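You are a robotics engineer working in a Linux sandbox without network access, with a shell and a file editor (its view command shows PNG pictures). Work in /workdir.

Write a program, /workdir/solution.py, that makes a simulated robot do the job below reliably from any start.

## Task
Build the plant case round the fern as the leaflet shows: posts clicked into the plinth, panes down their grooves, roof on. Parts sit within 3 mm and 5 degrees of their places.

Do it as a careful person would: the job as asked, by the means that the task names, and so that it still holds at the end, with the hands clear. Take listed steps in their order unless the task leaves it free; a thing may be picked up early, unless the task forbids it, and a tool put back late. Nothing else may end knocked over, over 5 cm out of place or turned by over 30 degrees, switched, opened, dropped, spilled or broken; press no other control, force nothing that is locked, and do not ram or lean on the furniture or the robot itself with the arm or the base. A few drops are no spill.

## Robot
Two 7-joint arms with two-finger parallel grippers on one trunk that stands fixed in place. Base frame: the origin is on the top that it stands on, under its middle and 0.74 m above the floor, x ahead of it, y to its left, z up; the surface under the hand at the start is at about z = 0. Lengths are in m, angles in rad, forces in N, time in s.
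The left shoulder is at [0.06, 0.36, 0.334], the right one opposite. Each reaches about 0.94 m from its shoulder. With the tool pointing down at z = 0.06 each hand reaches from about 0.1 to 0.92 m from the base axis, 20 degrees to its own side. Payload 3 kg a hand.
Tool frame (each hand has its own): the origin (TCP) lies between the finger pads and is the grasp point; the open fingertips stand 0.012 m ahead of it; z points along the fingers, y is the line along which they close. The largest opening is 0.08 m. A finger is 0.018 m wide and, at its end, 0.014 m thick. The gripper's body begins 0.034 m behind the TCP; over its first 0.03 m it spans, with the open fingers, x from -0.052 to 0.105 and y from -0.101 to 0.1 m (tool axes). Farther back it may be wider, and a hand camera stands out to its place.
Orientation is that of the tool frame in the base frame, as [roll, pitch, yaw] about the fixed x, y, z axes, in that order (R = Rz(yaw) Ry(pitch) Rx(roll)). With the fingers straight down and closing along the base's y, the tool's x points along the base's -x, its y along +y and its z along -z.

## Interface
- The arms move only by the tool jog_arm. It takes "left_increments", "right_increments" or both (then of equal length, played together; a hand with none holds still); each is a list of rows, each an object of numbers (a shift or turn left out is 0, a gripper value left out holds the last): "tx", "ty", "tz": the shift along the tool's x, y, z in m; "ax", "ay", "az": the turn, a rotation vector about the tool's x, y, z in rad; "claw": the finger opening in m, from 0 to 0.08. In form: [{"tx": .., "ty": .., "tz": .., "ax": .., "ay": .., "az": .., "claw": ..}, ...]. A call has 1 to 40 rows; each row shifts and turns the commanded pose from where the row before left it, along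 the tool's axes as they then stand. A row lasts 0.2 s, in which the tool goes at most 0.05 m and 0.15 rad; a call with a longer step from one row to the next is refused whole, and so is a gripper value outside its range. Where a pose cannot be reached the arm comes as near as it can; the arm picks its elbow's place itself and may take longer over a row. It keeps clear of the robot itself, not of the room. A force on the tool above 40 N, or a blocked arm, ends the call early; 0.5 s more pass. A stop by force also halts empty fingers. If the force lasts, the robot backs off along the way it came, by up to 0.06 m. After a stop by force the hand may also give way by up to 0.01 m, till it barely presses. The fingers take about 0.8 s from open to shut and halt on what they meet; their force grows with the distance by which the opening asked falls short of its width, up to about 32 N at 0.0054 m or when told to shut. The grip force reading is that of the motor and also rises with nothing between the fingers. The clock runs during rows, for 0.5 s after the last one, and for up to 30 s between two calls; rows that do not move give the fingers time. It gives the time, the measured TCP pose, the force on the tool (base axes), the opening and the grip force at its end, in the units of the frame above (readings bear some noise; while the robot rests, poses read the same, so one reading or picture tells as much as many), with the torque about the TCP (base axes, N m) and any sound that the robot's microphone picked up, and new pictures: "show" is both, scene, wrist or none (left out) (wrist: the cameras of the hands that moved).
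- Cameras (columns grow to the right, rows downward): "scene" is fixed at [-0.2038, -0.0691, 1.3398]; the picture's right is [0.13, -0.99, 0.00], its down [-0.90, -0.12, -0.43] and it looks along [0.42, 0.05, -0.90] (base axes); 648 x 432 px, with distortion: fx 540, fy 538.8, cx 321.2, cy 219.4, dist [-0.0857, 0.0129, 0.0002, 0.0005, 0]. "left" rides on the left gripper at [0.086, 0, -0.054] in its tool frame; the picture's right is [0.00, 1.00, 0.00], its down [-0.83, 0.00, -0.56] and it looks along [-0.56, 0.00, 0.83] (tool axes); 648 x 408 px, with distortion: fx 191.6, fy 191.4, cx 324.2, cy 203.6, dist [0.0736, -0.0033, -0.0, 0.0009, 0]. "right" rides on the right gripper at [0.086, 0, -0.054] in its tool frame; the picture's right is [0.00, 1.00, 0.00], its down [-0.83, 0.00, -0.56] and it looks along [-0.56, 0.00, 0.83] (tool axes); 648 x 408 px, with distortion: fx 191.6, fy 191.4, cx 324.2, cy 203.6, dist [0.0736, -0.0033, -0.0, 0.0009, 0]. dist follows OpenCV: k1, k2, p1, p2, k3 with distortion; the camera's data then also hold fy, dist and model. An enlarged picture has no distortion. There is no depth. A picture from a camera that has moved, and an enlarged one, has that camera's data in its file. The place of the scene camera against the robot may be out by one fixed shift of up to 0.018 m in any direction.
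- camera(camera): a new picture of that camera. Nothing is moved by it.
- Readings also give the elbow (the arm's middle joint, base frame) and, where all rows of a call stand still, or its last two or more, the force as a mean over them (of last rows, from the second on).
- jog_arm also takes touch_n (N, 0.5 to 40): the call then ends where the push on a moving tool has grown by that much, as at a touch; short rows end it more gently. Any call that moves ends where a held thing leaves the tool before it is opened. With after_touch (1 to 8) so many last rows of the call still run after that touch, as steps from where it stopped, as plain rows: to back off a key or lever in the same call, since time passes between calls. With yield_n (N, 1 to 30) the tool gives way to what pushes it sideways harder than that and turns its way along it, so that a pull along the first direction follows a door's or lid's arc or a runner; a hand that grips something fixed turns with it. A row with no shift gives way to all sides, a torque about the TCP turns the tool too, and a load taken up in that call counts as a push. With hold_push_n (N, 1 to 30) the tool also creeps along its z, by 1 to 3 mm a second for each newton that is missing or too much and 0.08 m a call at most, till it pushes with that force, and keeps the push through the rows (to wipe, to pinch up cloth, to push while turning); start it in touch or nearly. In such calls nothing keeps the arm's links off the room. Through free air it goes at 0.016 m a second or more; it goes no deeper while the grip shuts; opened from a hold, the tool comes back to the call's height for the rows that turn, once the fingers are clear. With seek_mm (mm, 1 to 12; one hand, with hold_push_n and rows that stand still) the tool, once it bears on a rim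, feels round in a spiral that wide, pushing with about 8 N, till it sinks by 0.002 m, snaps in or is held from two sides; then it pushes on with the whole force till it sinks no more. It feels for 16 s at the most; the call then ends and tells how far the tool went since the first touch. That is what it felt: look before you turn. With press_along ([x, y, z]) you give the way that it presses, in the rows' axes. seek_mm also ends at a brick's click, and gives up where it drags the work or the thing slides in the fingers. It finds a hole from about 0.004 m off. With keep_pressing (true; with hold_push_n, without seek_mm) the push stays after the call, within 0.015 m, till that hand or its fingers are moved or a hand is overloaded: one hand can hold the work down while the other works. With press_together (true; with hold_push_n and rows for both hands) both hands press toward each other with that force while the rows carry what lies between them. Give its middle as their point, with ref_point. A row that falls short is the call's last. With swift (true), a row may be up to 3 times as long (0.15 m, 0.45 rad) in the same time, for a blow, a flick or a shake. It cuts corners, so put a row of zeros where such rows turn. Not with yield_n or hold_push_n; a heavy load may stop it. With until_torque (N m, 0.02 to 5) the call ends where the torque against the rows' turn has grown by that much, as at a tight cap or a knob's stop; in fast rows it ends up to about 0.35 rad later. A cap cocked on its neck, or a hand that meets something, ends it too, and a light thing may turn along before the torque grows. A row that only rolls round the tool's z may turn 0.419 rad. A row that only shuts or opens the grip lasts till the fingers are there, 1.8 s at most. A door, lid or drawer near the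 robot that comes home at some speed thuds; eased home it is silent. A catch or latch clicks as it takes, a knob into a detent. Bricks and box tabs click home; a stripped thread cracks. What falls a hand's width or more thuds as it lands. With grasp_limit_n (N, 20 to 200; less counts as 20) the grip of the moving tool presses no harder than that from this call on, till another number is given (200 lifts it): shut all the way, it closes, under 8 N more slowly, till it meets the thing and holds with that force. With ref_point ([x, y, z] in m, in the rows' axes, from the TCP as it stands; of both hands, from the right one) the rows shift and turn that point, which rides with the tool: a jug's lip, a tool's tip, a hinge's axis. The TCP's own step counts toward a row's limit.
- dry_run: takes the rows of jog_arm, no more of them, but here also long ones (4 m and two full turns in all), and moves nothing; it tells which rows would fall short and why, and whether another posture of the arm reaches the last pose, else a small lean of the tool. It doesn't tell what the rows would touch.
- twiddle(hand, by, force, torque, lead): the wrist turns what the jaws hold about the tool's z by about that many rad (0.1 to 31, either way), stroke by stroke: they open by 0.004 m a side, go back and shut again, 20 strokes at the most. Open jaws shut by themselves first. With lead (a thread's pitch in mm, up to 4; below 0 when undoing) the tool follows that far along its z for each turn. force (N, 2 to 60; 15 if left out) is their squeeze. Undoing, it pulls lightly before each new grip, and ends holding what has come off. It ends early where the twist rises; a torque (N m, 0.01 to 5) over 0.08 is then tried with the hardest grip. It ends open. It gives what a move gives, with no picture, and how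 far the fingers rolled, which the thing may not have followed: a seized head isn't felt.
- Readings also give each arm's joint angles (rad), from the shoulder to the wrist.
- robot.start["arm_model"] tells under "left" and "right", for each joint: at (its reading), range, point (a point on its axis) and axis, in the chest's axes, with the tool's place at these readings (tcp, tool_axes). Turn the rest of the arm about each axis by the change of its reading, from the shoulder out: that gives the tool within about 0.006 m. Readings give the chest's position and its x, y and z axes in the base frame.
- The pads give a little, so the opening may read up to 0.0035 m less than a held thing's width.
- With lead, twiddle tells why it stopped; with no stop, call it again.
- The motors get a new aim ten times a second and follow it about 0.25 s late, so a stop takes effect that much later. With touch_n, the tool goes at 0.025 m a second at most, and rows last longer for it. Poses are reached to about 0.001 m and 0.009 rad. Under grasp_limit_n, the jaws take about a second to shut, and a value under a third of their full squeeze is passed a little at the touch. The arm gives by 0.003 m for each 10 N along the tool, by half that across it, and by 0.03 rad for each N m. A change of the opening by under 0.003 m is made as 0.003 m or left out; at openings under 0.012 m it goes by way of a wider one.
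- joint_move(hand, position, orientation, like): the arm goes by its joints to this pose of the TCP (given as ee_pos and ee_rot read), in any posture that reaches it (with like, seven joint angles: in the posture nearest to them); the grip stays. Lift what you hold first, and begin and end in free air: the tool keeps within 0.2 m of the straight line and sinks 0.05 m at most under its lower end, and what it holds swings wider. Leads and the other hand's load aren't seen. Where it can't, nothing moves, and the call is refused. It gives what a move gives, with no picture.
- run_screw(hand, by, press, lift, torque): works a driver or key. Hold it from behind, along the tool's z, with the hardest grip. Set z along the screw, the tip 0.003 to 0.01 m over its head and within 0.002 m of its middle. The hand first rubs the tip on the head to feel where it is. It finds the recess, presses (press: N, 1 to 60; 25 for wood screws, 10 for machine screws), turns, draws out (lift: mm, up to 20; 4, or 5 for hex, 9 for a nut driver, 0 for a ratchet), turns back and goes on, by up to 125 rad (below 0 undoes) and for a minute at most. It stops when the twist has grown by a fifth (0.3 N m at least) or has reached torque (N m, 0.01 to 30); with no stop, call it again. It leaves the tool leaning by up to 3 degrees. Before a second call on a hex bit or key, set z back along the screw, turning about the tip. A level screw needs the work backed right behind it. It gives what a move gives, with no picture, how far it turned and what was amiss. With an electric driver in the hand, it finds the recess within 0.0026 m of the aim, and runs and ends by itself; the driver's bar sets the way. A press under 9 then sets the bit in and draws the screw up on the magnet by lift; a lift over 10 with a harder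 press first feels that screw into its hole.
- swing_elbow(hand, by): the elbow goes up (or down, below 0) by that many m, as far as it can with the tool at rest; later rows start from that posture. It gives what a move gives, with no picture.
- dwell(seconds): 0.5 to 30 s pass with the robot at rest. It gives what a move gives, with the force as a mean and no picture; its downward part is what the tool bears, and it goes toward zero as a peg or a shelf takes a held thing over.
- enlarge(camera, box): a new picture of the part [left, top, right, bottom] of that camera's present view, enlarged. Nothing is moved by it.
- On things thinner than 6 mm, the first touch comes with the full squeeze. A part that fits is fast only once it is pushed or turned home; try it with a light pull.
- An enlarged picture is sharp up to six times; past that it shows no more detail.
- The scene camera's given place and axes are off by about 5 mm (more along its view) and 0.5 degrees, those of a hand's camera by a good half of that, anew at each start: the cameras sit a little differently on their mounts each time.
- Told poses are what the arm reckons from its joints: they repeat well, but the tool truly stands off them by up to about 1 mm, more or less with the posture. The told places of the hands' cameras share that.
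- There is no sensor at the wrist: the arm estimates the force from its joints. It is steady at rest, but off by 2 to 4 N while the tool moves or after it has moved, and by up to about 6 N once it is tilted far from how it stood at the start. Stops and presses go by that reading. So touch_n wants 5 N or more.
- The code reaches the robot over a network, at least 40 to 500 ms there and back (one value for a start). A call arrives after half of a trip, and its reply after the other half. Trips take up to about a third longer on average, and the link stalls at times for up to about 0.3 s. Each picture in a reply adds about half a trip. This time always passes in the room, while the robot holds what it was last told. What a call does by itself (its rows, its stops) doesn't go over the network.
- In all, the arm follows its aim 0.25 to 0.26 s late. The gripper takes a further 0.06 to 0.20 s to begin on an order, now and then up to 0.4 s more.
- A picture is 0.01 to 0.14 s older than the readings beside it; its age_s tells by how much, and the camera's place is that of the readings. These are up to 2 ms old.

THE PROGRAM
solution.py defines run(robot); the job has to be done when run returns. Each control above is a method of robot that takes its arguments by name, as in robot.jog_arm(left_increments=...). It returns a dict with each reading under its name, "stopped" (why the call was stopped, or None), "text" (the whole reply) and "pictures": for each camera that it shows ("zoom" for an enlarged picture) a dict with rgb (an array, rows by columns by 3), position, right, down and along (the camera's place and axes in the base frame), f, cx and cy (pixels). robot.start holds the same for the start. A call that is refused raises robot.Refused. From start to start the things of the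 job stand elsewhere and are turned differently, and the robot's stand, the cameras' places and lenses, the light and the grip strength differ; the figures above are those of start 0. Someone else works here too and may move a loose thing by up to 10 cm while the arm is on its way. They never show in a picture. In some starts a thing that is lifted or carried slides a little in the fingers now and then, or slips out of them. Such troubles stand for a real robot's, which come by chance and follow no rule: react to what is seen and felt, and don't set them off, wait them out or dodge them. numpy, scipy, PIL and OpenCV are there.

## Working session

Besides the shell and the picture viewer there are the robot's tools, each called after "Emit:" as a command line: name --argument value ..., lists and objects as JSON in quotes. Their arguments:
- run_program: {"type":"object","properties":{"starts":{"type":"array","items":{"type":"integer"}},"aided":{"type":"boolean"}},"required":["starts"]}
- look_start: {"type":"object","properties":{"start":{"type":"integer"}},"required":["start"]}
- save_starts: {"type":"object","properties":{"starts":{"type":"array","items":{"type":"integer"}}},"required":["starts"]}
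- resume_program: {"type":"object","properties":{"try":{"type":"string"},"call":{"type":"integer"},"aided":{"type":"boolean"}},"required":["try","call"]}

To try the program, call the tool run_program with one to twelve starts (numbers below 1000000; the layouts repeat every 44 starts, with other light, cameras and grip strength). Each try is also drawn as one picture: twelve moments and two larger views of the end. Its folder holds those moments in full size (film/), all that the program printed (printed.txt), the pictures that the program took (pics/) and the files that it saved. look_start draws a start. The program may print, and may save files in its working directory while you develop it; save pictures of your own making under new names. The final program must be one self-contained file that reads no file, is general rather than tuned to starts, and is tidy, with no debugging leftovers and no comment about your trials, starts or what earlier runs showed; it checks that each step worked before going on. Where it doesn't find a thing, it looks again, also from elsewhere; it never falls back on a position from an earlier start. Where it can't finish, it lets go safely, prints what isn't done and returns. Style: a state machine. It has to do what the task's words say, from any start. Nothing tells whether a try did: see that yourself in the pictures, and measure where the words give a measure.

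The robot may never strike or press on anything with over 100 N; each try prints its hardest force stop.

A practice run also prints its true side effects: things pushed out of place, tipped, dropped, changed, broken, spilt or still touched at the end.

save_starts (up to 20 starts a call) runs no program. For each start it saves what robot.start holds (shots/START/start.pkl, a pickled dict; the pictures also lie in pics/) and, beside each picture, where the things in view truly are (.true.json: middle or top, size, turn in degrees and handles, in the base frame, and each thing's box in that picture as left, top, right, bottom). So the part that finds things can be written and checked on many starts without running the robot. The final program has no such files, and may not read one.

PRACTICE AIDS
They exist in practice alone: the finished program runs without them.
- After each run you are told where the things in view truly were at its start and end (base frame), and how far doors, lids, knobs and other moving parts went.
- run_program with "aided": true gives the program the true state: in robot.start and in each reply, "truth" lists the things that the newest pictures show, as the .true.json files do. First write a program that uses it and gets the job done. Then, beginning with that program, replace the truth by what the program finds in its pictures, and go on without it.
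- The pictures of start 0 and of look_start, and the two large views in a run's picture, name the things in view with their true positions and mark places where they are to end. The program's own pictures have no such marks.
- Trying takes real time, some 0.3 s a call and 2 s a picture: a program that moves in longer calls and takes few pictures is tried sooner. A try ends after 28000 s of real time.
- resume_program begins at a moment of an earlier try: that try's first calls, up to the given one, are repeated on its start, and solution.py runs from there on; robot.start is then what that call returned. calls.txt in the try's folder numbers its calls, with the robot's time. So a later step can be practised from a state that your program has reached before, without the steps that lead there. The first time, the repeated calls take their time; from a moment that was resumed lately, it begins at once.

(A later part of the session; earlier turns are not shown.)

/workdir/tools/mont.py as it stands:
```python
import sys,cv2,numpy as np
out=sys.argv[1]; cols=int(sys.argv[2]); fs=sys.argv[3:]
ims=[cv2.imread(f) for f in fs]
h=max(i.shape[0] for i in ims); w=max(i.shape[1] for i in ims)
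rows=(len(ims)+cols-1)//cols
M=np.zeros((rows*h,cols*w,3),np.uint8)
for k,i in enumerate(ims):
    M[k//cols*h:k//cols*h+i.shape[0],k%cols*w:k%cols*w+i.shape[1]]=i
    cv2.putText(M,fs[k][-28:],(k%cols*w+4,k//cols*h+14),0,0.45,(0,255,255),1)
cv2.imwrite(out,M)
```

```bash
cd /workdir && cat dev/m2_vision.py
```

```text
# ---------------------------------------------------------------- shapes

class Shape:
    """What a thing looks like: straight edges, round sides, and the convex solids that hide what is behind them."""

    def __init__(self):
        self.edges, self.rounds, self.solids = np.zeros((0, 2, 3)), [], []

    def line(self, points):
        points = np.array(points, float)
        self.edges = np.vstack([self.edges, np.stack([points[:-1], points[1:]], 1)])

    def square(self, x, y, half_x, half_y, z):
        self.line([(x + a * half_x, y + b * half_y, z) for a, b in CORNERS + CORNERS[:1]])

    def circle(self, radius, z):
        angle = np.linspace(0, 2 * np.pi, 37)
        self.line(np.c_[radius * np.cos(angle), radius * np.sin(angle), np.full(37, z)])

    def box(self, x, y, half_x, half_y, bottom, top, edges=True):
        self.solids.append((np.vstack([np.eye(3), -np.eye(3)]),
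                            np.array([x + half_x, y + half_y, top, half_x - x, half_y - y, -bottom])))
        if edges:
            self.square(x, y, half_x, half_y, bottom)
            self.square(x, y, half_x, half_y, top)
            for a, b in CORNERS:
                self.line([(x + a * half_x, y + b * half_y, z) for z in (bottom, top)])

    def drum(self, bottom, low_radius, top, high_radius, edges=True):
        angle = np.arange(16) * np.pi / 8
        slope = (high_radius - low_radius) / (top - bottom)
        self.solids.append((np.vstack([np.c_[np.cos(angle), np.sin(angle), np.full(16, -slope)], EZ, -EZ]),
                            np.r_[np.full(16, 0.98 * low_radius - slope * bottom), top, -bottom]))
        if edges:
            self.circle(low_radius, bottom)
            self.circle(high_radius, top)
            self.rod(EZ * bottom, EZ * top, low_radius, high_radius)

    def rod(self, a, b, radius_a, radius_b):
        self.rounds.append((np.array(a), np.array(b), radius_a, radius_b))

    def add(self, other, pose, edges=True):
        """Takes in another shape at a pose; without its edges it only hides."""
        for normals, offsets in other.solids:
            normals = normals @ pose[:3, :3].T
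            self.solids.append((normals, offsets + normals @ pose[:3, 3]))
        if edges:
            self.edges = np.vstack([self.edges, carry(pose, other.edges)])

    def outline(self, eye):
        """All edges, with the outlines that the round sides have from there."""
        edges = [self.edges]
        for a, b, radius_a, radius_b in self.rounds:
            axis = unit(b - a)
            height = (eye - a) @ axis
            out = eye - a - height * axis
            cosine = (radius_a + (radius_b - radius_a) * height / np.linalg.norm(b - a)) / np.linalg.norm(out)
            for side in (-1, 1) if abs(cosine) < 0.95 else ():
                radial = cosine * unit(out) + side * np.sqrt(1 - cosine ** 2) * np.cross(axis, unit(out))
                edges.append([[a + radius_a * radial, b + radius_b * radial]])
        return np.vstack(edges)

    def hides(self, eye, points):
        hidden = np.zeros(len(points), bool)
        for normals, offsets in self.solids:
            room, rate = offsets - 0.0003 - points @ normals.T, (eye - points) @ normals.T + 1e-12
            cut = room / rate
            hidden |= np.where(rate < 0, cut, 0).max(1) < np.where(rate > 0, cut, 1).min(1)
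        return hidden


CORNERS = [(1, 1), (-1, 1), (-1, -1), (1, -1)]
PLINTH_HALF, PLINTH_TOP, RING_TOP = (0.0966, 0.0766), 0.022, 0.0296
SOCKET = np.array([0.08, 0.06])
POST_HEIGHT, PEG_HEIGHT, PANE_HEIGHT = 0.150, 0.015, 0.131
ROOF_HALF = (0.0937, 0.0737)


def plinth_shape():
    shape = Shape()
    shape.box(0, 0, *PLINTH_HALF, 0, PLINTH_TOP - 0.0002)
    for corner in CORNERS:
        shape.square(*SOCKET * corner, 0.0062, 0.0062, PLINTH_TOP)
    for radius in (0.0254, 0.0292):
        shape.circle(radius, RING_TOP)
    return shape


def fern_shape():
    shape = Shape()
    shape.drum(0, 0.0238, 0.0367, 0.0261, edges=False)
    shape.circle(0.0238, 0)
    shape.rod(EZ * 0, EZ * 0.0367, 0.0238, 0.0261)
    shape.drum(0.0367, 0.0274, 0.0502, 0.0275)
    shape.circle(0.0244, 0.0502)
    shape.drum(0.058, 0.018, 0.098, 0.018, edges=False)
    return shape


def peg_shape():
    shape = Shape()
    shape.box(0, 0, 0.0055, 0.0055, 0, PEG_HEIGHT)
    return shape


def post_shape():
    """Four bars round a core, on a peg; their bevels make them look a little short and thin."""
    shape = peg_shape()
    shape.box(0, 0, 0.0045, 0.0045, PEG_HEIGHT, 0.149, edges=False)
    for a, b in CORNERS:
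        shape.box(0.00585 * a, 0.00585 * b, 0.00295, 0.00295, 0.0153, 0.149)
    for quarter in range(4):
        shape.line(carry(upright((0, 0, 0.149), quarter * 90 * DEG), [(0.0045, -0.0025, 0), (0.0045, 0.0025, 0)]))
    return shape


def pane_shape(half, foot=False):
    """The lower bar counts only for a pane that is seen from its face."""
    shape = Shape()
    shape.box(0, 0, half - 0.0073, 0.0039, 0.1175, 0.1301)
    if foot:
        shape.box(0, 0, half - 0.008, 0.0017, 0, 0.008)
    for side in (-1, 1):
        shape.box(side * (half - 0.0041), 0, 0.0038, 0.0017, 0, 0.1304)
    return shape


def roof_shape():
    shape = Shape()
    shape.box(0, 0, *ROOF_HALF, 0, 0.011)
    for a, b in CORNERS:
        shape.rod((0.0857 * a, 0.0657 * b, 0.0121), (0.028 * a, 0, 0.0485), 0.002, 0.002)
    for side in (-1, 1):
        shape.line([(x, 0.0039 * side, 0.049) for x in (-0.026, 0.026)])
    shape.drum(0.056, 0.011, 0.076, 0.011, edges=False)
    return shape


def gripper_shape(opening):
    shape = Shape()
    shape.box(0, 0, 0.023, 0.11, -0.15, -0.031, edges=False)
    for side in (-1, 1):
        shape.box(0, side * (opening / 2 + 0.007), 0.0115, 0.0085, -0.04, 0.0135, edges=False)
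        shape.box(0, side * (opening / 2 + 0.014), 0.013, 0.012, -0.04, -0.006, edges=False)
        shape.box(0, side * (opening / 2 + 0.017), 0.013, 0.015, -0.04, -0.018, edges=False)
    return shape


class Body:
    """A shape at a pose: in the base frame, or in the tool's if it is held. Doubt: of the shift, then of the turn."""

    def __init__(self, shape, pose, doubt=None, held=False):
        self.shape, self.pose, self.doubt, self.held = shape, pose, doubt, held
        self.support = self.seen = 0.0


# ---------------------------------------------------------------- pictures

def nudge(change, pivot=np.zeros(3)):
    """The small motion (shift, turn) about a pivot, as a pose."""
    rotation = turn(change[3:])
    return frame(change[:3] + pivot - rotation @ pivot, rotation)


def motion_rates(levers):
    """How points at these levers move with a small shift and turn: (points, 3, 6)."""
    return np.concatenate([np.tile(np.eye(3), (len(levers), 1, 1)),
                           np.cross(np.eye(3), levers[:, None]).transpose(0, 2, 1)], 2)


def pick_pixels(image, pixels):
    pixels = np.asarray(pixels, np.float32)
    return cv2.remap(image, pixels[..., 0], pixels[..., 1], cv2.INTER_LINEAR)


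class View:
    """A picture of a hand's camera, with the tool's pose and opening at that time."""

    def __init__(self, picture, arm):
        self.rgb, self.arm = picture["rgb"].astype(np.float32), arm
        self.tool, self.gripper = arm.pose, gripper_shape(arm.opening)
        axes = np.array([picture["right"], picture["down"], picture["along"]]).T
        self.told = frame(picture["position"], turn(turn_of(axes)))
        self.focal = np.array([picture["f"], picture.get("fy") or picture["f"]])
        self.centre = np.array([picture["cx"], picture["cy"]]) - 0.5
        self.lens = np.zeros(5) if picture.get("dist") is None else np.array(picture["dist"])
        self.size = np.array(self.rgb.shape[1::-1])
        smooth = cv2.GaussianBlur(self.rgb, (0, 0), 0.9)
        slope = cv2.Scharr(smooth, -1, 1, 0) / 32 + 1j * cv2.Scharr(smooth, -1, 0, 1) / 32
        double = (slope ** 2).mean(2)
        self.grain = 0.8 + 2.5 * np.sqrt(np.median(np.abs(double)))
        self.contrast = np.dstack([double.real, double.imag]).astype(np.float32)
        self.edginess = self.contrast / (np.abs(double) + (1.5 * self.grain) ** 2)[..., None].astype(np.float32)

    @property
    def camera(self):
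        return self.told @ self.arm.mount

    def pixels(self, points):
        """Where points, given in the camera's frame, show in the picture."""
        x, y = np.moveaxis(points[..., :2] / np.maximum(points[..., 2:], 1e-3), -1, 0)
        k1, k2, p1, p2, k3 = self.lens
        square = np.minimum(x * x + y * y, 6)
        gain = 1 + square * (k1 + square * (k2 + square * k3))
        return np.stack([x * gain + 2 * p1 * x * y + p2 * (square + 2 * x * x),
                         y * gain + 2 * p2 * x * y + p1 * (square + 2 * y * y)], -1) * self.focal + self.centre

    def covers(self, pixels, margin=4):
        return ((pixels > margin) & (pixels < self.size - 1 - margin)).all(-1)


# ---------------------------------------------------------------- fitting shapes to pictures

MOUNT_UNKNOWN = np.array([0.003] * 3 + [0.006] * 3)
MOUNT_KNOWN = np.array([0.0002] * 3 + [0.001] * 3)
STANCE_DOUBT = np.array([0.0005] * 3 + [0.001] * 3)


class Trace:
    """The visible edge points of one body in one view, and how they move with the unknowns of a fit."""

    def __init__(self, fit, view, body):
        self.view, self.body = view, body
        camera, pose = fit.camera(view), fit.placed(view, body)
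        local = inverse(camera) @ pose
        edges = body.shape.outline(inverse(local)[:3, 3])
        ends = carry(local, edges)
        length = np.linalg.norm(np.diff(view.pixels(ends), axis=1)[:, 0], axis=1)
        counts = np.clip(length / 5, 1, 150).astype(int)
        edge = np.repeat(np.arange(len(edges)), counts)
        share = (np.arange(len(edge)) - np.repeat(np.cumsum(counts) - counts, counts) + 0.5) / counts[edge]
        points = ends[edge, 0] + share[:, None] * (ends[edge, 1] - ends[edge, 0])
        keep = view.covers(view.pixels(points)) & (points[:, 2] > 0.02)
        for shape, place in [(view.gripper, view.tool)] + [(b.shape, fit.placed(view, b)) for b in fit.bodies + fit.others]:
            back = inverse(place) @ camera
            keep[keep] = ~shape.hides(back[:3, 3], carry(back, points[keep]))
        points, edge = points[keep], edge[keep]
        self.pixels = view.pixels(points)
        lens = np.stack([view.pixels(points + 1e-5 * axis) - self.pixels for axis in np.eye(3)], 2) / 1e-5
        along = (lens @ unit(ends[edge, 1] - ends[edge, 0])[..., None])[..., 0]
        self.normals = unit(along[:, ::-1] * [1, -1] + 1e-9)
        self.double = np.c_[self.normals[:, 0] ** 2 - self.normals[:, 1] ** 2, 2 * self.normals.prod(1)]
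        self.scale = np.linalg.norm((self.normals[:, None] @ lens)[:, 0], axis=1)
        self.sigma = np.hypot(0.4, 0.00022 * self.scale)
        shown = np.bincount(edge, minlength=len(edges))[edge]
        self.weight = np.minimum(length / counts, 5)[edge] / 30 / np.sqrt(np.maximum(1, shown / 6))
        self.rates = np.zeros((len(points), 2, fit.state.size))
        self.rates[..., :6] = -lens @ motion_rates(points)
        parent = view.tool if body.held else np.eye(4)
        moved = [(fit.slot[body], parent, fit.pivot(body))]
        for slot, axes, pivot in moved + ([] if body.held else [(fit.slot[view], parent, view.tool[:3, 3])]):
            to_camera = inverse(camera) @ axes
            levers = carry(inverse(to_camera), points) - pivot
            self.rates[..., 6 * slot:6 * slot + 6] = lens @ to_camera[:3, :3] @ motion_rates(levers)

    def scores(self, changes, blur):
        """How well the edges lie on the picture's after each of the changes."""
        some = slice(None, None, 1 + len(self.pixels) // 250)
        image = cv2.GaussianBlur(self.view.edginess, (0, 0), float(np.clip(blur * np.median(self.scale), 0.5, 12)))
        pixels = self.pixels[some] + np.moveaxis(self.rates[some] @ changes.T, 2, 0)
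        return (pick_pixels(image, pixels) * self.double[some]).sum(2) @ self.weight[some] * some.step

    def match(self, change, reach):
        """For each point: the way along its normal to the nearest edge in the picture, and how sure that is."""
        steps = np.linspace(-1, 1, 25)[None] * (reach * self.sigma[:, None] + 0.8)
        start = self.pixels + self.rates @ change
        spots = start[:, None] + steps[..., None] * self.normals[:, None]
        power = (pick_pixels(self.view.contrast, spots) * self.double[:, None]).sum(2)
        strength = np.sqrt(np.maximum(power, 0))
        before, middle, after = strength[:, :-2], strength[:, 1:-1], strength[:, 2:]
        sure = middle ** 2 / (middle ** 2 + (1.5 * self.view.grain) ** 2) * ((middle > before) & (middle >= after))
        best = np.argmax(sure * np.sqrt(middle) * np.exp(-2.5 * np.linspace(-1, 1, 25)[1:-1] ** 2), 1)
        rows = np.arange(len(best))
        a, b, c = before[rows, best], middle[rows, best], after[rows, best]
        fine = np.clip(0.5 * (a - c) / np.minimum(a - 2 * b + c, -1e-6), -0.5, 0.5) * (steps[:, 1] - steps[:, 0])
        return steps[rows, best + 1] + fine + ((start - self.pixels) * self.normals).sum(1), sure[rows, best]


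class Fit:
    """Lays bodies onto the edges in views of one hand. The camera's mount and the arm's true stance give a little."""

    def __init__(self, views, bodies, others=(), mount_doubt=MOUNT_KNOWN):
        self.views, self.bodies, self.others = views, list(bodies), list(others)
        self.slot, doubts = {}, [mount_doubt]
        for k, view in enumerate(views):
            if k == 0 or gap(view.tool, views[k - 1].tool)[0] > 0.03:
                doubts.append(STANCE_DOUBT)
            self.slot[view] = len(doubts) - 1
        for body in self.bodies:
            self.slot[body] = len(doubts)
            doubts.append(np.maximum(body.doubt, 1e-6))
        self.doubt = np.concatenate(doubts)
        self.state = np.zeros(len(self.doubt))
        self.random = np.random.default_rng(0)

    def part(self, key):
        return self.state.reshape(-1, 6)[self.slot[key]]

    @property
    def mount_change(self):
        return nudge(self.state[:6])

    def camera(self, view):
        return view.camera @ self.mount_change

    def pivot(self, body):
        middle = np.zeros(3) if body.held else carry(body.pose, body.shape.edges.mean((0, 1)))
        return middle + self.part(body)[:3]

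    def own(self, body):
        if body not in self.slot:
            return body.pose
        return nudge(self.part(body), self.pivot(body) - self.part(body)[:3]) @ body.pose

    def placed(self, view, body):
        """The body's pose in the base frame, as the arm reckons it in this view."""
        return (view.tool if body.held else nudge(self.part(view), view.tool[:3, 3])) @ self.own(body)

    def traces(self):
        traces = [Trace(self, view, body) for view in self.views for body in self.bodies]
        return [trace for trace in traces if len(trace.pixels) > 3]

    def search(self, traces):
        """The change of the unknowns, within their doubts, that lays these traces best onto edges."""
        spread = np.median(np.concatenate([np.linalg.norm(t.rates * self.doubt, axis=(1, 2)) / t.scale for t in traces]))
        best = np.zeros((1, len(self.doubt)))
        for width, keep in ((1.2, 24), (0.3, 8), (0.1, 1)):
            draws = self.random.normal(size=(2400 // len(best), len(best), len(self.doubt))) * width
            draws[0] = 0
            draws = (best + draws).reshape(-1, len(self.doubt))
            score = sum(trace.scores(draws * self.doubt, spread * width / 7) for trace in traces)
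            best = draws[np.argsort(-score * np.exp(-0.002 * (draws ** 2).sum(1)))[:keep]]
        return best[0] * self.doubt

    def solve(self, traces, matches, change):
        """Robust least squares for the change of the unknowns."""
        rates = np.vstack([(t.normals[:, None] @ t.rates)[:, 0] / t.sigma[:, None] for t in traces]) * self.doubt
        wanted = np.concatenate([way / t.sigma for t, (way, _) in zip(traces, matches)])
        weight = np.concatenate([t.weight * sure for t, (_, sure) in zip(traces, matches)])
        miss = np.zeros(len(wanted)) if change is None else wanted
        for _ in range(6):
            weighted = rates.T * (weight / (1 + miss ** 2 / 2))
            normal = weighted @ rates + np.eye(len(self.doubt))
            step = np.linalg.solve(normal, weighted @ wanted - self.state / self.doubt)
            miss = wanted - rates @ step
        self.state += step * self.doubt

    def run(self):
        """Moves the bodies to where the last view shows them, and notes how much of their edges was found."""
        traces = self.traces()
        if traces:
            groups = {}
            for trace in traces:
                groups.setdefault((trace.body, self.slot[trace.view]), []).append(trace)
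            changes = {key: self.search(group) for key, group in groups.items()}
            self.solve(traces, [t.match(changes[t.body, self.slot[t.view]], 4) for t in traces], None)
        still = np.zeros(len(self.state))
        for reach in (5, 3.5, 3):
            traces = self.traces()
            if traces:
                self.solve(traces, [trace.match(still, reach) for trace in traces], still)
        traces = self.traces()
        poses = [self.own(body) if body.held else self.placed(self.views[-1], body) for body in self.bodies]
        for body, pose in zip(self.bodies, poses):
            found = body.seen = 0.0
            for trace in traces:
                if trace.body is body:
                    way, sure = trace.match(still, 3)
                    found += trace.weight @ (sure * np.exp(-(way / trace.sigma) ** 2 / 4))
                    body.seen += trace.weight.sum()
            body.pose, body.support = pose, found / max(body.seen, 1.0)
        self.last = traces
        return self
```

```bash
cd /workdir && P=runs/048_start4069/pics; python3 tools/mont.py view/m.png 2 $P/287_zoom.png $P/292_zoom.png $P/293_zoom.png $P/301_zoom.png $P/303_zoom.png $P/258_zoom.png; sed -n 1,211p dev/m2b_find.py
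```

```text
# ---------------------------------------------------------------- finding things by their colours

GREEN, CLAY, LEAF, BRASS, WARM, DARK, PAPER, WEIGHT = range(8)
CELL = 0.003
CARVE = 0.1             # green counts by its harmonic mean, so one view that misses it carves it away
BROOD = 300             # so many poses are improved side by side
BENCH = np.array([[-0.26, -0.72], [0.78, 0.75]])


def ramp(value, low, high):
    return np.clip((value - low) / (high - low), 0, 1)


def colour_layers(view):
    """How much each pixel looks like each material, and what the pixel counts for."""
    level = np.log(cv2.GaussianBlur(view.rgb, (0, 0), 0.7) + 10)
    level -= np.median(level[::4, ::4].reshape(-1, 3), 0)
    red, blue, light = level[..., 0] - level[..., 1], level[..., 2] - level[..., 1], level[..., 1]
    grid = np.mgrid[2:view.size[0]:4, 2:view.size[1]:4].T
    rays = cv2.undistortPoints(((grid - view.centre) / view.focal).reshape(-1, 1, 2), np.eye(3), view.lens)[:, 0]
    camera = inverse(view.tool) @ view.camera
    free = ~view.gripper.hides(camera[:3, 3], carry(camera, np.c_[rays, np.ones(len(rays))]))
    weight = cv2.resize(cv2.erode(free.reshape(grid.shape[:2]).astype(np.float32), None), tuple(view.size))
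    layers = [ramp(-red - 0.65 * blue - 0.14 * np.minimum(light, 0), 0.07, 0.17) * ramp(blue, -0.45, -0.3),
              ramp(red, 0.22, 0.34) * ramp(blue, -0.6, -0.4),
              ramp(-red, 0.1, 0.25) * ramp(-blue, 0.2, 0.35),
              ramp(-blue, 0.3, 0.55) * ramp(red, -0.05, 0.05),
              ramp(red - blue, -0.08, 0.25),
              ramp(-light, 0.3, 1.0),
              ramp(light - cv2.GaussianBlur(light, (0, 0), 25), 0.0, 0.2) * ramp(red - blue, 0.25, 0.15),
              weight]
    return np.dstack(layers).astype(np.float32)


def full_score(marks):
    return 255 * np.maximum(marks[:, 4], 0).sum()


class Survey:
    """Several wide views, projected onto level sheets above the bench, on which things are sought by their marks."""

    def __init__(self, views):
        self.views, self.layers, self.sheets = views, [colour_layers(view) for view in views], {}
        for layers in self.layers:
            layers[..., GREEN] = 1 / (layers[..., GREEN] + CARVE)
            layers[..., :WEIGHT] *= layers[..., WEIGHT:]
        self.grid = np.moveaxis(np.mgrid[BENCH[0, 0]:BENCH[1, 0]:CELL, BENCH[0, 1]:BENCH[1, 1]:CELL], 0, 2)

    def sheet(self, level):
        if level not in self.sheets:
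            points = np.dstack([self.grid, np.full(self.grid.shape[:2], level * 0.005)]).astype(np.float32)
            total = 0
            for view, layers in zip(self.views, self.layers):
                local = carry(inverse(view.camera).astype(np.float32), points)
                pixels = view.pixels(local)
                nearness = (0.3 / np.linalg.norm(local, axis=2, keepdims=True)) ** 2
                total = total + np.dstack([pick_pixels(half, pixels) for half in np.dsplit(layers, 2)]) * nearness
            sheet = np.moveaxis(total / (total[..., WEIGHT:] + 0.03), 2, 0).astype(np.float32, order="C")
            sheet[GREEN] = 1 / (sheet[GREEN] + (1 - sheet[WEIGHT]) * 2) - CARVE
            self.sheets[level] = np.round(np.clip(sheet[:WEIGHT], 0, 1) * 255).astype(np.uint8)
        return self.sheets[level]

    def nearest_views(self, point):
        views = [view for view in self.views if view.covers(view.pixels(carry(inverse(view.camera), point)), 20)]
        return sorted(views, key=lambda view: np.linalg.norm(view.camera[:3, 3] - point))[:3]

    def score(self, marks, pose):
        """How well the marks show at one pose."""
        total = 0.0
        for point, (material, weight) in zip(carry(pose, marks[:, :3]), marks[:, 3:]):
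            i, j = np.clip(np.round((point[:2] - BENCH[0]) / CELL).astype(int), 0, np.array(self.grid.shape[:2]) - 1)
            total += weight * self.sheet(round(point[2] / 0.005))[int(material)][i, j]
        return total / full_score(marks)

    def find(self, marks, rests, count=1, taken=()):
        """The best (score, pose) pairs for marks (x, y, z, material, weight) among the rests, anywhere on the bench."""
        border = 45
        rows, columns = np.array(self.grid.shape[:2]) - 2 * border
        best, which = np.full((rows, columns), -np.inf, np.float32), np.zeros((rows, columns), int)
        for k, rest in enumerate(rests):
            score = np.zeros((rows, columns), np.float32)
            for (x, y, z), (material, weight) in zip(carry(rest, marks[:, :3]), marks[:, 3:]):
                i, j = border + round(x / CELL), border + round(y / CELL)
                sheet = self.sheet(round(z / 0.005))[int(material)]
                score += np.multiply(sheet[i:i + rows, j:j + columns], weight, dtype=np.float32)
            which[score > best] = k
            best = np.maximum(best, score)
        places = np.dstack([self.grid[border:-border, border:-border], np.zeros((rows, columns))])
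        if len(taken):
            best[block_distance(places + 0.001 * UP, taken) <= 0] = -np.inf
        found = []
        for _ in range(count if rests else 0):
            at = np.unravel_index(np.argmax(best), best.shape)
            found.append((best[at] / full_score(marks), shifted(rests[which[at]], places[at])))
            best[np.linalg.norm(places - places[at], axis=2) < 0.03] = -np.inf
        return found


class Greenery:
    """How green each cell is in the space that a survey shows between two heights, but for the blocks that are taken."""

    def __init__(self, survey, low, high, taken):
        levels = range(round(low / 0.005), round(high / 0.005))
        green = np.dstack([survey.sheet(level)[GREEN] for level in levels]).astype(np.float32) / 255
        self.origin, self.step = np.r_[BENCH[0], levels[0] * 0.005], np.array([CELL, CELL, 0.005])
        fine, coarse, wide = (gaussian_filter(green, blur / self.step) for blur in (0.0015, 0.004, 0.012))
        for cells in np.array_split(np.argwhere((fine > 0.1) & (np.abs(fine - wide) > 0.02)), 100):
            hidden = tuple(cells[block_distance(self.origin + cells * self.step, taken) < 0].T)
            fine[hidden] = coarse[hidden] = 0
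        self.points = self.origin + np.argwhere(fine - wide > 0.35) * self.step
        self.blurred, self.sharp = np.pad(coarse - wide, 1), np.pad(fine, 1)
        self.random = np.random.default_rng(0)

    def scores(self, green, marks, poses):
        points = (poses[:, :3, :3] @ marks[:, :3].T + poses[:, :3, 3:]).transpose(0, 2, 1)
        cells = np.clip(np.round((points - self.origin) / self.step).astype(int) + 1, 0, np.array(green.shape) - 1)
        return green[tuple(cells.T)].T @ marks[:, 4] * 255 / full_score(marks)

    def throws(self, marks, count):
        """Poses at random, each with one of its marks on a green cell."""
        poses = np.tile(np.eye(4), (count, 1, 1))
        poses[:, :3, :3] = Rotation.random(count, self.random).as_matrix()
        on = self.random.choice(marks[marks[:, 4] > 0, :3], count)
        poses[:, :3, 3] = self.random.choice(self.points, count) - (poses[:, :3, :3] @ on[..., None])[..., 0]
        return poses

    def breed(self, marks, poses):
        """Improves the best of the poses by ever smaller random steps, and returns (score, pose) pairs."""
        poses = poses[np.argsort(-self.scores(self.blurred, marks, poses))[:BROOD]]
        for size in np.geomspace(1, 0.08, 24):
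            steps = np.tile(np.eye(4), (BROOD * 16, 1, 1))
            steps[:, :3, :3] = turn(self.random.normal(size=(len(steps), 3)) * 0.2 * size)
            pivots = self.random.choice(marks[:, :3], len(steps))
            steps[:, :3, 3] = pivots - (steps[:, :3, :3] @ pivots[..., None])[..., 0]
            steps[:, :3, 3] += self.random.normal(size=pivots.shape) * 0.008 * size
            steps[::16] = np.eye(4)
            poses = np.repeat(poses, 16, 0) @ steps
            scores = self.scores(self.blurred if size > 0.2 else self.sharp, marks, poses).reshape(BROOD, 16)
            poses = poses[np.arange(BROOD) * 16 + scores.argmax(1)]
        return list(zip(scores.max(1), poses))

    def find(self, marks, count):
        """The best (score, pose) pairs for the marks, each in a place of its own."""
        bred = [pair for _ in range(12) for pair in self.breed(marks, self.throws(marks, 30000))]
        middle, found = marks[:, :3].mean(0), []
        while bred and len(found) < count:
            found.append(max(bred, key=lambda pair: pair[0]))
            place = carry(found[-1][1], middle)
            bred = [(score, pose) for score, pose in bred if np.linalg.norm(carry(pose, middle) - place) > 0.025]
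        return found


def spots(material, weight, points):
    """Marks at these points that share one weight."""
    return np.array([(*point, material, weight / len(points)) for point in points])


def round_about(radius, z, count=8, x=0.0, y=0.0):
    return [(x + radius * np.cos(a), y + radius * np.sin(a), z) for a in np.arange(count) * 2 * np.pi / count]


def turned(rest, period, step):
    return [upright((0, 0, 0), yaw * DEG) @ rest for yaw in np.arange(0, period, step)]


PLINTH_MARKS = np.vstack([
    spots(WARM, 1, round_about(0.0273, 0.029, 12)),
    spots(WARM, -1, round_about(0.04, PLINTH_TOP) + [(0.06 * a, 0.045 * b, PLINTH_TOP) for a, b in CORNERS]),
    spots(DARK, 1, [(*SOCKET * corner, PLINTH_TOP) for corner in CORNERS]),
    spots(DARK, -1, [(*(SOCKET - back) * corner, PLINTH_TOP) for corner in CORNERS for back in 0.016 * np.eye(2)])])
FERN_MARKS = np.vstack([
    spots(CLAY, 2, [point for z in (0.008, 0.022, 0.036) for point in round_about(0.016, z, 6)]),
    spots(CLAY, -1.5, round_about(0.04, 0.025) + [(0, 0, -0.02), (0, 0, 0.075)]),
    spots(LEAF, 1, [(0, 0, z) for z in (0.07, 0.08, 0.09)])])
POST_MARKS = np.vstack([
    spots(GREEN, 1, [(0, 0, z) for z in (0.03, 0.06, 0.09, 0.12)]),
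    spots(GREEN, 1, round_about(0.006, 0.148, 4)),
    spots(GREEN, -1.5, round_about(0.021, 0.148) + round_about(0.021, 0.1, 4) + [(0, 0, 0.175)])])
ROOF_MARKS = np.vstack([
    spots(GREEN, 2, [(x, 0.067 * b, 0.011) for x in np.linspace(-0.085, 0.085, 5) for b in (-1, 1)]
          + [(0.087 * a, y, 0.011) for y in (-0.035, 0, 0.035) for a in (-1, 1)]),
    spots(GREEN, -2, [(x, y * b, 0.011) for x in (-0.05, 0, 0.05) for y in (0.045, 0.084) for b in (-1, 1)]
          + [(x * a, y, 0.011) for y in (-0.03, 0.03) for x in (0.062, 0.104) for a in (-1, 1)]),
    spots(BRASS, 1, round_about(0.004, 0.066, 4))])
LEAFLET_HALF, LEAFLET_SLOPE = 0.21, 0.51
LEAFLET_MARKS = np.vstack([
    spots(PAPER, 1, [(0.004, y, 0.008) for y in np.linspace(-0.13, 0.13, 9)]),
    spots(PAPER, -1, [(-0.012, y, 0.0) for y in np.linspace(-0.13, 0.13, 9)])])
LEAFLET_ENDS = np.vstack([
    spots(PAPER, inside, [(0.004 + LEAFLET_SLOPE * z, side * (LEAFLET_HALF - inside * off), z)
                          for side, off, z in product((-1, 1), (0.005, 0.011), np.linspace(0.01, 0.13, 5))])
    for inside in (1, -1)])


def pane_marks(half):
    rail = np.linspace(-half + 0.01, half - 0.01, 7)
    return np.vstack([
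        spots(GREEN, 1, [(x, 0, 0.127) for x in rail]),
        spots(GREEN, 1, [(side * (half - 0.005), 0, z) for side in (-1, 1) for z in (0.04, 0.07, 0.1)]),
        spots(GREEN, -0.7, [(x, y, 0.131) for x in rail[1::2] for y in (-0.013, 0.013)]),
        spots(GREEN, -0.7, [(side * (half + 0.008), 0, z) for side in (-1, 1) for z in (0.1, 0.127)]),
        spots(GREEN, -0.3, [(x, 0, 0.07) for x in rail[2:5]])])


def frame_marks(half):
    """The four bars of a pane's frame, for a search among all poses."""
    def ring(inset, count):
        corners = [((half - inset) * a, 0, (PANE_HEIGHT / 2 - inset) * b + PANE_HEIGHT / 2) for a, b in CORNERS]
        return np.linspace(corners, np.roll(corners, 1, 0), count, endpoint=False).reshape(-1, 3)
    return np.vstack([spots(GREEN, 1, ring(0.0045, 7)), spots(GREEN, -0.4, ring(-0.009, 3)), spots(GREEN, -0.4, ring(0.024, 2))])
```

View /workdir/view/m.png

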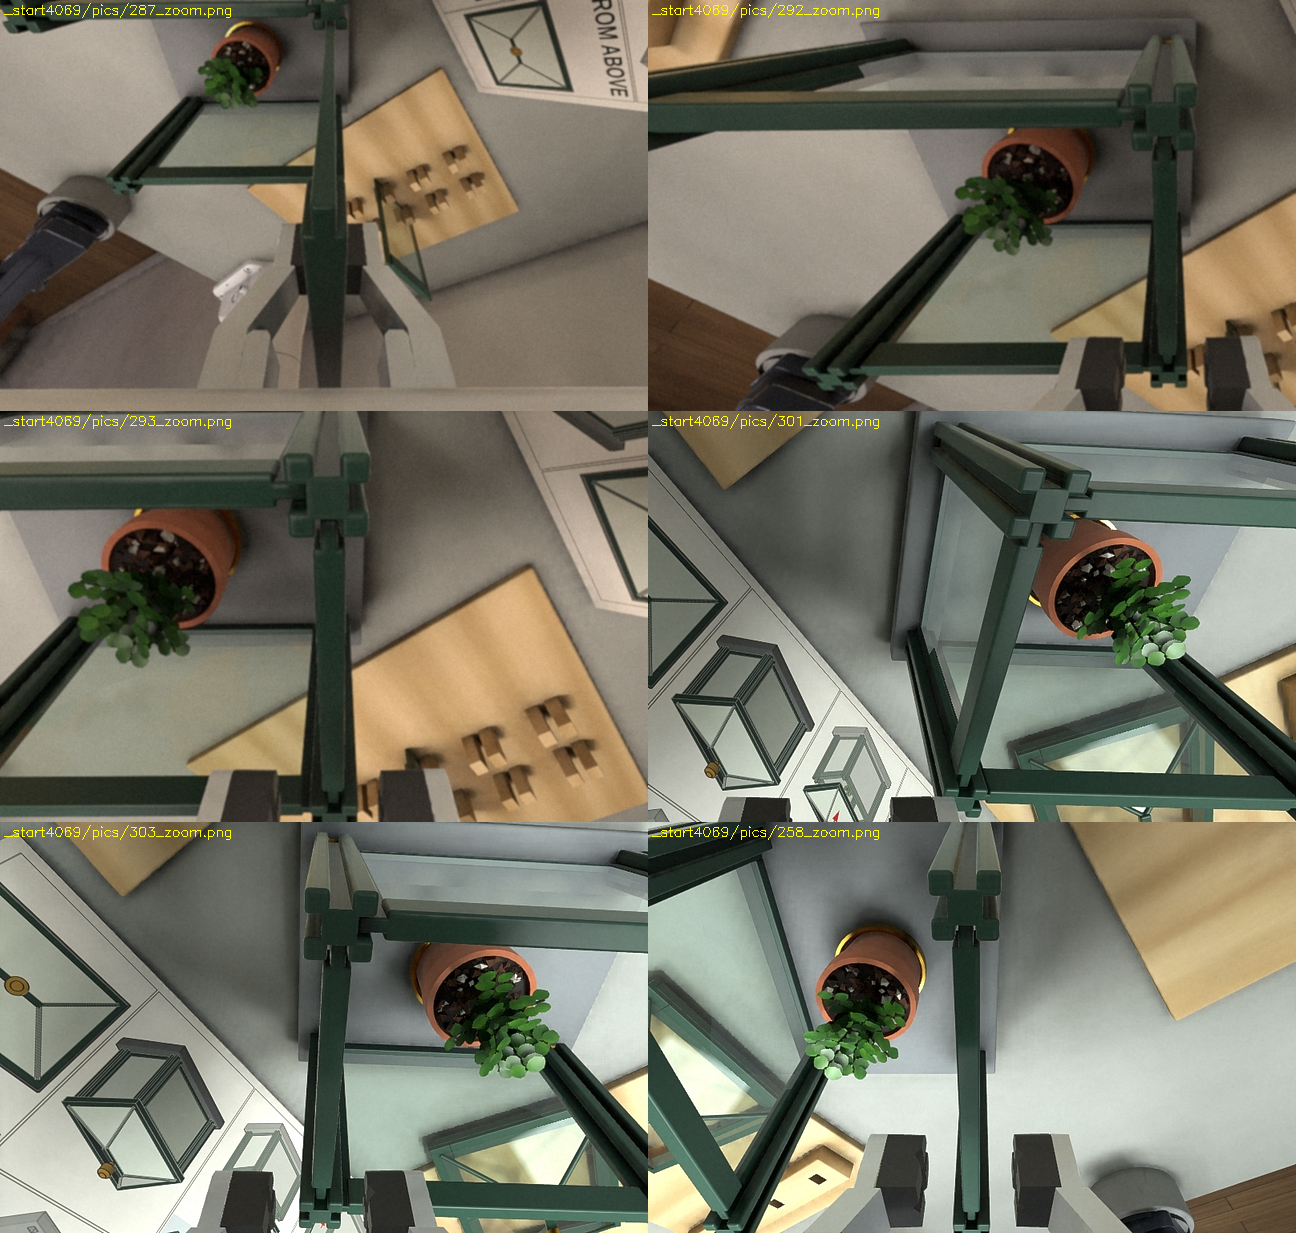

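```bash
cd /workdir && cat dev/vt2.py; cat dev/fake2.py; cat tools/ov.py; cat tools/ed.py; cat runs/048_start4069/pics/000_left.json; nproc; free -m
```

```text
exec(open('/workdir/dev/vt.py').read())
for m in ('m3_parts',): exec(open('/workdir/dev/%s.py'%m).read())
KIND={k.name:k for k in KINDS}
def lv(run,n):
    p='/workdir/runs/%s/v%03d.pkl'%(run,n); v=loadv(p); v.state=pickle.load(open(p,'rb'))['state']; v.n=n; return v
def lvs(run,label=None):
    out=[]
    for p in sorted(glob.glob('/workdir/runs/%s/v*.pkl'%run)):
        d=pickle.load(open(p,'rb'))
        if label is None or d['label'] in label: out.append(lv(run,int(p[-7:-4])))
    return out
def logged(run,n,scale=1):
    v=lv(run,n); im=cv2.resize(v.rgb[:,:,::-1].astype(np.uint8),None,fx=scale,fy=scale,interpolation=cv2.INTER_CUBIC)
    for k in range(n,n+3):
        try: F=pickle.load(open('/workdir/runs/%s/f%03d.pkl'%(run,k),'rb'))
        except FileNotFoundError: continue
        hit=False
        for m,px,g in F:
            if m==n:
                hit=True
                for p,s in zip(px,g):
                    q=np.round((p+.5)*scale-.5).astype(int); im[q[1],q[0]]=im[q[1],q[0]+1]=(0,255,255) if s>.4 else (255,0,255)
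        if hit: break
    cv2.putText(im,'%s %d %s'%(run,n,v.label),(4,14),0,.45,(255,255,0)); return im
import pickle,time,sys,json
for m in ('m0_head','m1_motion','m2_vision','m2b_find','m3_parts','m4_job'): exec(open('/workdir/dev/%s.py'%m).read())
np.set_printoptions(precision=3,suppress=True,linewidth=170)
from types import SimpleNamespace as NS
def TRACE(*a): pass
NM={'potted button fern':FERN,'corner post':POST,'hipped roof':ROOF,'long pane':LONG_PANE,'short pane':SHORT_PANE}
def truth(i):
    th={}
    for c in ['scene','left','right']:
        for t in json.load(open(f'/workdir/shots/{i}/pics/000_{c}.true.json'))['things']:
            th.setdefault(t['name'],{})[tuple(t['centre'])]=t
    return {k:list(v.values()) for k,v in th.items()}
def fakejob(i):
    j=Job(NS(start=pickle.load(open(f'/workdir/shots/{i}/start.pkl','rb')))); th=truth(i); j.th=th
    for a in j.arms: j.reply[a.hand+'_joint angles']=PARKED.tolist()
    tp=lambda t: upright([*t['centre'][:2],t['foot_top_z'][0]],t['yaw']*DEG)
    j.plinth=Body(plinth_shape(),tp(th['slate plinth'][0])); l=th['case leaflet'][0]['centre']
    j.leaflet=leaflet_blocks(l[0]-.093,l[1],LEAFLET_HALF+.02); b=th['long pane']; j.row=np.array([max(t["centre"][0] for t in b)-.0825,b[0]["centre"][1]])
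    for n,k in NM.items():
        for t in th.get(n,[]):
            pose=tp(t)
            if k is FERN and t['tilt']>30: pose=upright(t['centre'],(t['yaw']-90)*DEG)@frame(rotation=turn(EY*t['tilt']*DEG))@frame(-EZ*.0505)
            j.loose.append(Part(k,pose))
    j.racks=[block(p.pose,*RACKS[p.kind]) for p in j.loose if p.kind in RACKS]; j.boards=[board_under([p for p in j.loose if p.kind in kinds],beyond) for kinds,beyond in BOARD_BEYOND.items() if any(p.kind in kinds for p in j.loose)]
    return j
def snapjob(run,n=None,view=None):
    import glob
    d='/workdir/runs/%s/'%run; S=pickle.load(open(d+'s%03d.pkl'%n if n else sorted(glob.glob(d+'s[0-9]*.pkl'))[-1],'rb'))
    j=Job(NS(start=pickle.load(open(d+'start.pkl','rb')))); j.reply={**j.reply,**S['last']}
    if view: j.reply={**j.reply,**pickle.load(open(d+'v%03d.pkl'%view,'rb'))['rep']}
    j.plinth=Body(plinth_shape(),S['plinth']); j.leaflet,j.row,j.racks,j.boards=S['leaflet'],S['row'],S['racks'],S['boards']
    K=[KIND[k] for k in S['names']] if 'names' in S else KINDS
    j.loose=[Part(K[k],p) for k,p in S['loose']]
    for k,s,p in S['built']: b=Part(K[k],p); b.seat=K[k].seats[s]; j.built.append(b)
    for a,(m,aim) in zip(j.arms,S['arms']): a.mount,a.aim=m,aim
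    return j
KIND={k.name:k for k in KINDS}
def setq(j,arm,q):
    p=arm.chain.pose(q); j.reply={**j.reply,arm.hand+'_joint angles':list(q),arm.hand+'_ee_pos':p[:3,3],arm.hand+'_ee_rot':Rotation.from_matrix(p[:3,:3]).as_euler('xyz')}; arm.aim=p
def viewjob(run,n):
    j=fakejob(int(run.split('start')[1])%44); d=pickle.load(open('/workdir/runs/%s/v%03d.pkl'%(run,n),'rb')); st=d['state']; j.reply={**j.reply,**d['rep']}
    j.plinth.pose=st['plinth']; j.loose=[Part(KIND[k],p) for k,p in st['loose']]
    for k,s in st['built']: b=Part(KIND[k],j.plinth.pose@s); b.seat=[t for t in KIND[k].seats if np.allclose(s,t)][0]; j.built.append(b)
    for a in j.arms: a.aim=a.pose
    return j
#!/usr/bin/env python3
# ov.py RUN n n ... (or RUN:n) -> view/m1.png with logged fit overlay
exec(open('/workdir/dev/vt2.py').read())
run=None; ims=[]
for a in sys.argv[1:]:
    if '_' in a: run=a
    else: ims.append(logged(run,int(a)))
show(ims,2)
def sub(p,a,b,new):
    s=open(p).read(); i=s.index(a); j=s.index(b,i) if b else len(s); open(p,'w').write(s[:i]+new+s[j:])
def rep(p,a,b):
    s=open(p).read(); assert a in s,a; open(p,'w').write(s.replace(a,b))
H='/workdir/dev/m0_head.py'; M='/workdir/dev/m1_motion.py'; V='/workdir/dev/m2_vision.py'; F='/workdir/dev/m2b_find.py'; J='/workdir/dev/m4_job.py'; P='/workdir/dev/m3_parts.py'; R='/workdir/dev/rec.py'
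{"position": [0.4445, 0.3043, 0.3389], "right": [-0.0017, 1.0, 0.0], "down": [0.8269, 0.0013, 0.5623], "along": [0.5623, 0.001, -0.827], "f": 191.6, "cx": 324.2, "cy": 203.6, "fy": 191.4, "dist": [0.0736, -0.0033, -0.0, 0.0009, 0], "model": "radial", "age_s": 0.048}2
               total        used        free      shared  buff/cache   available
Mem:            3984         377        3500          13         369        3607
Swap:              0           0           0
```

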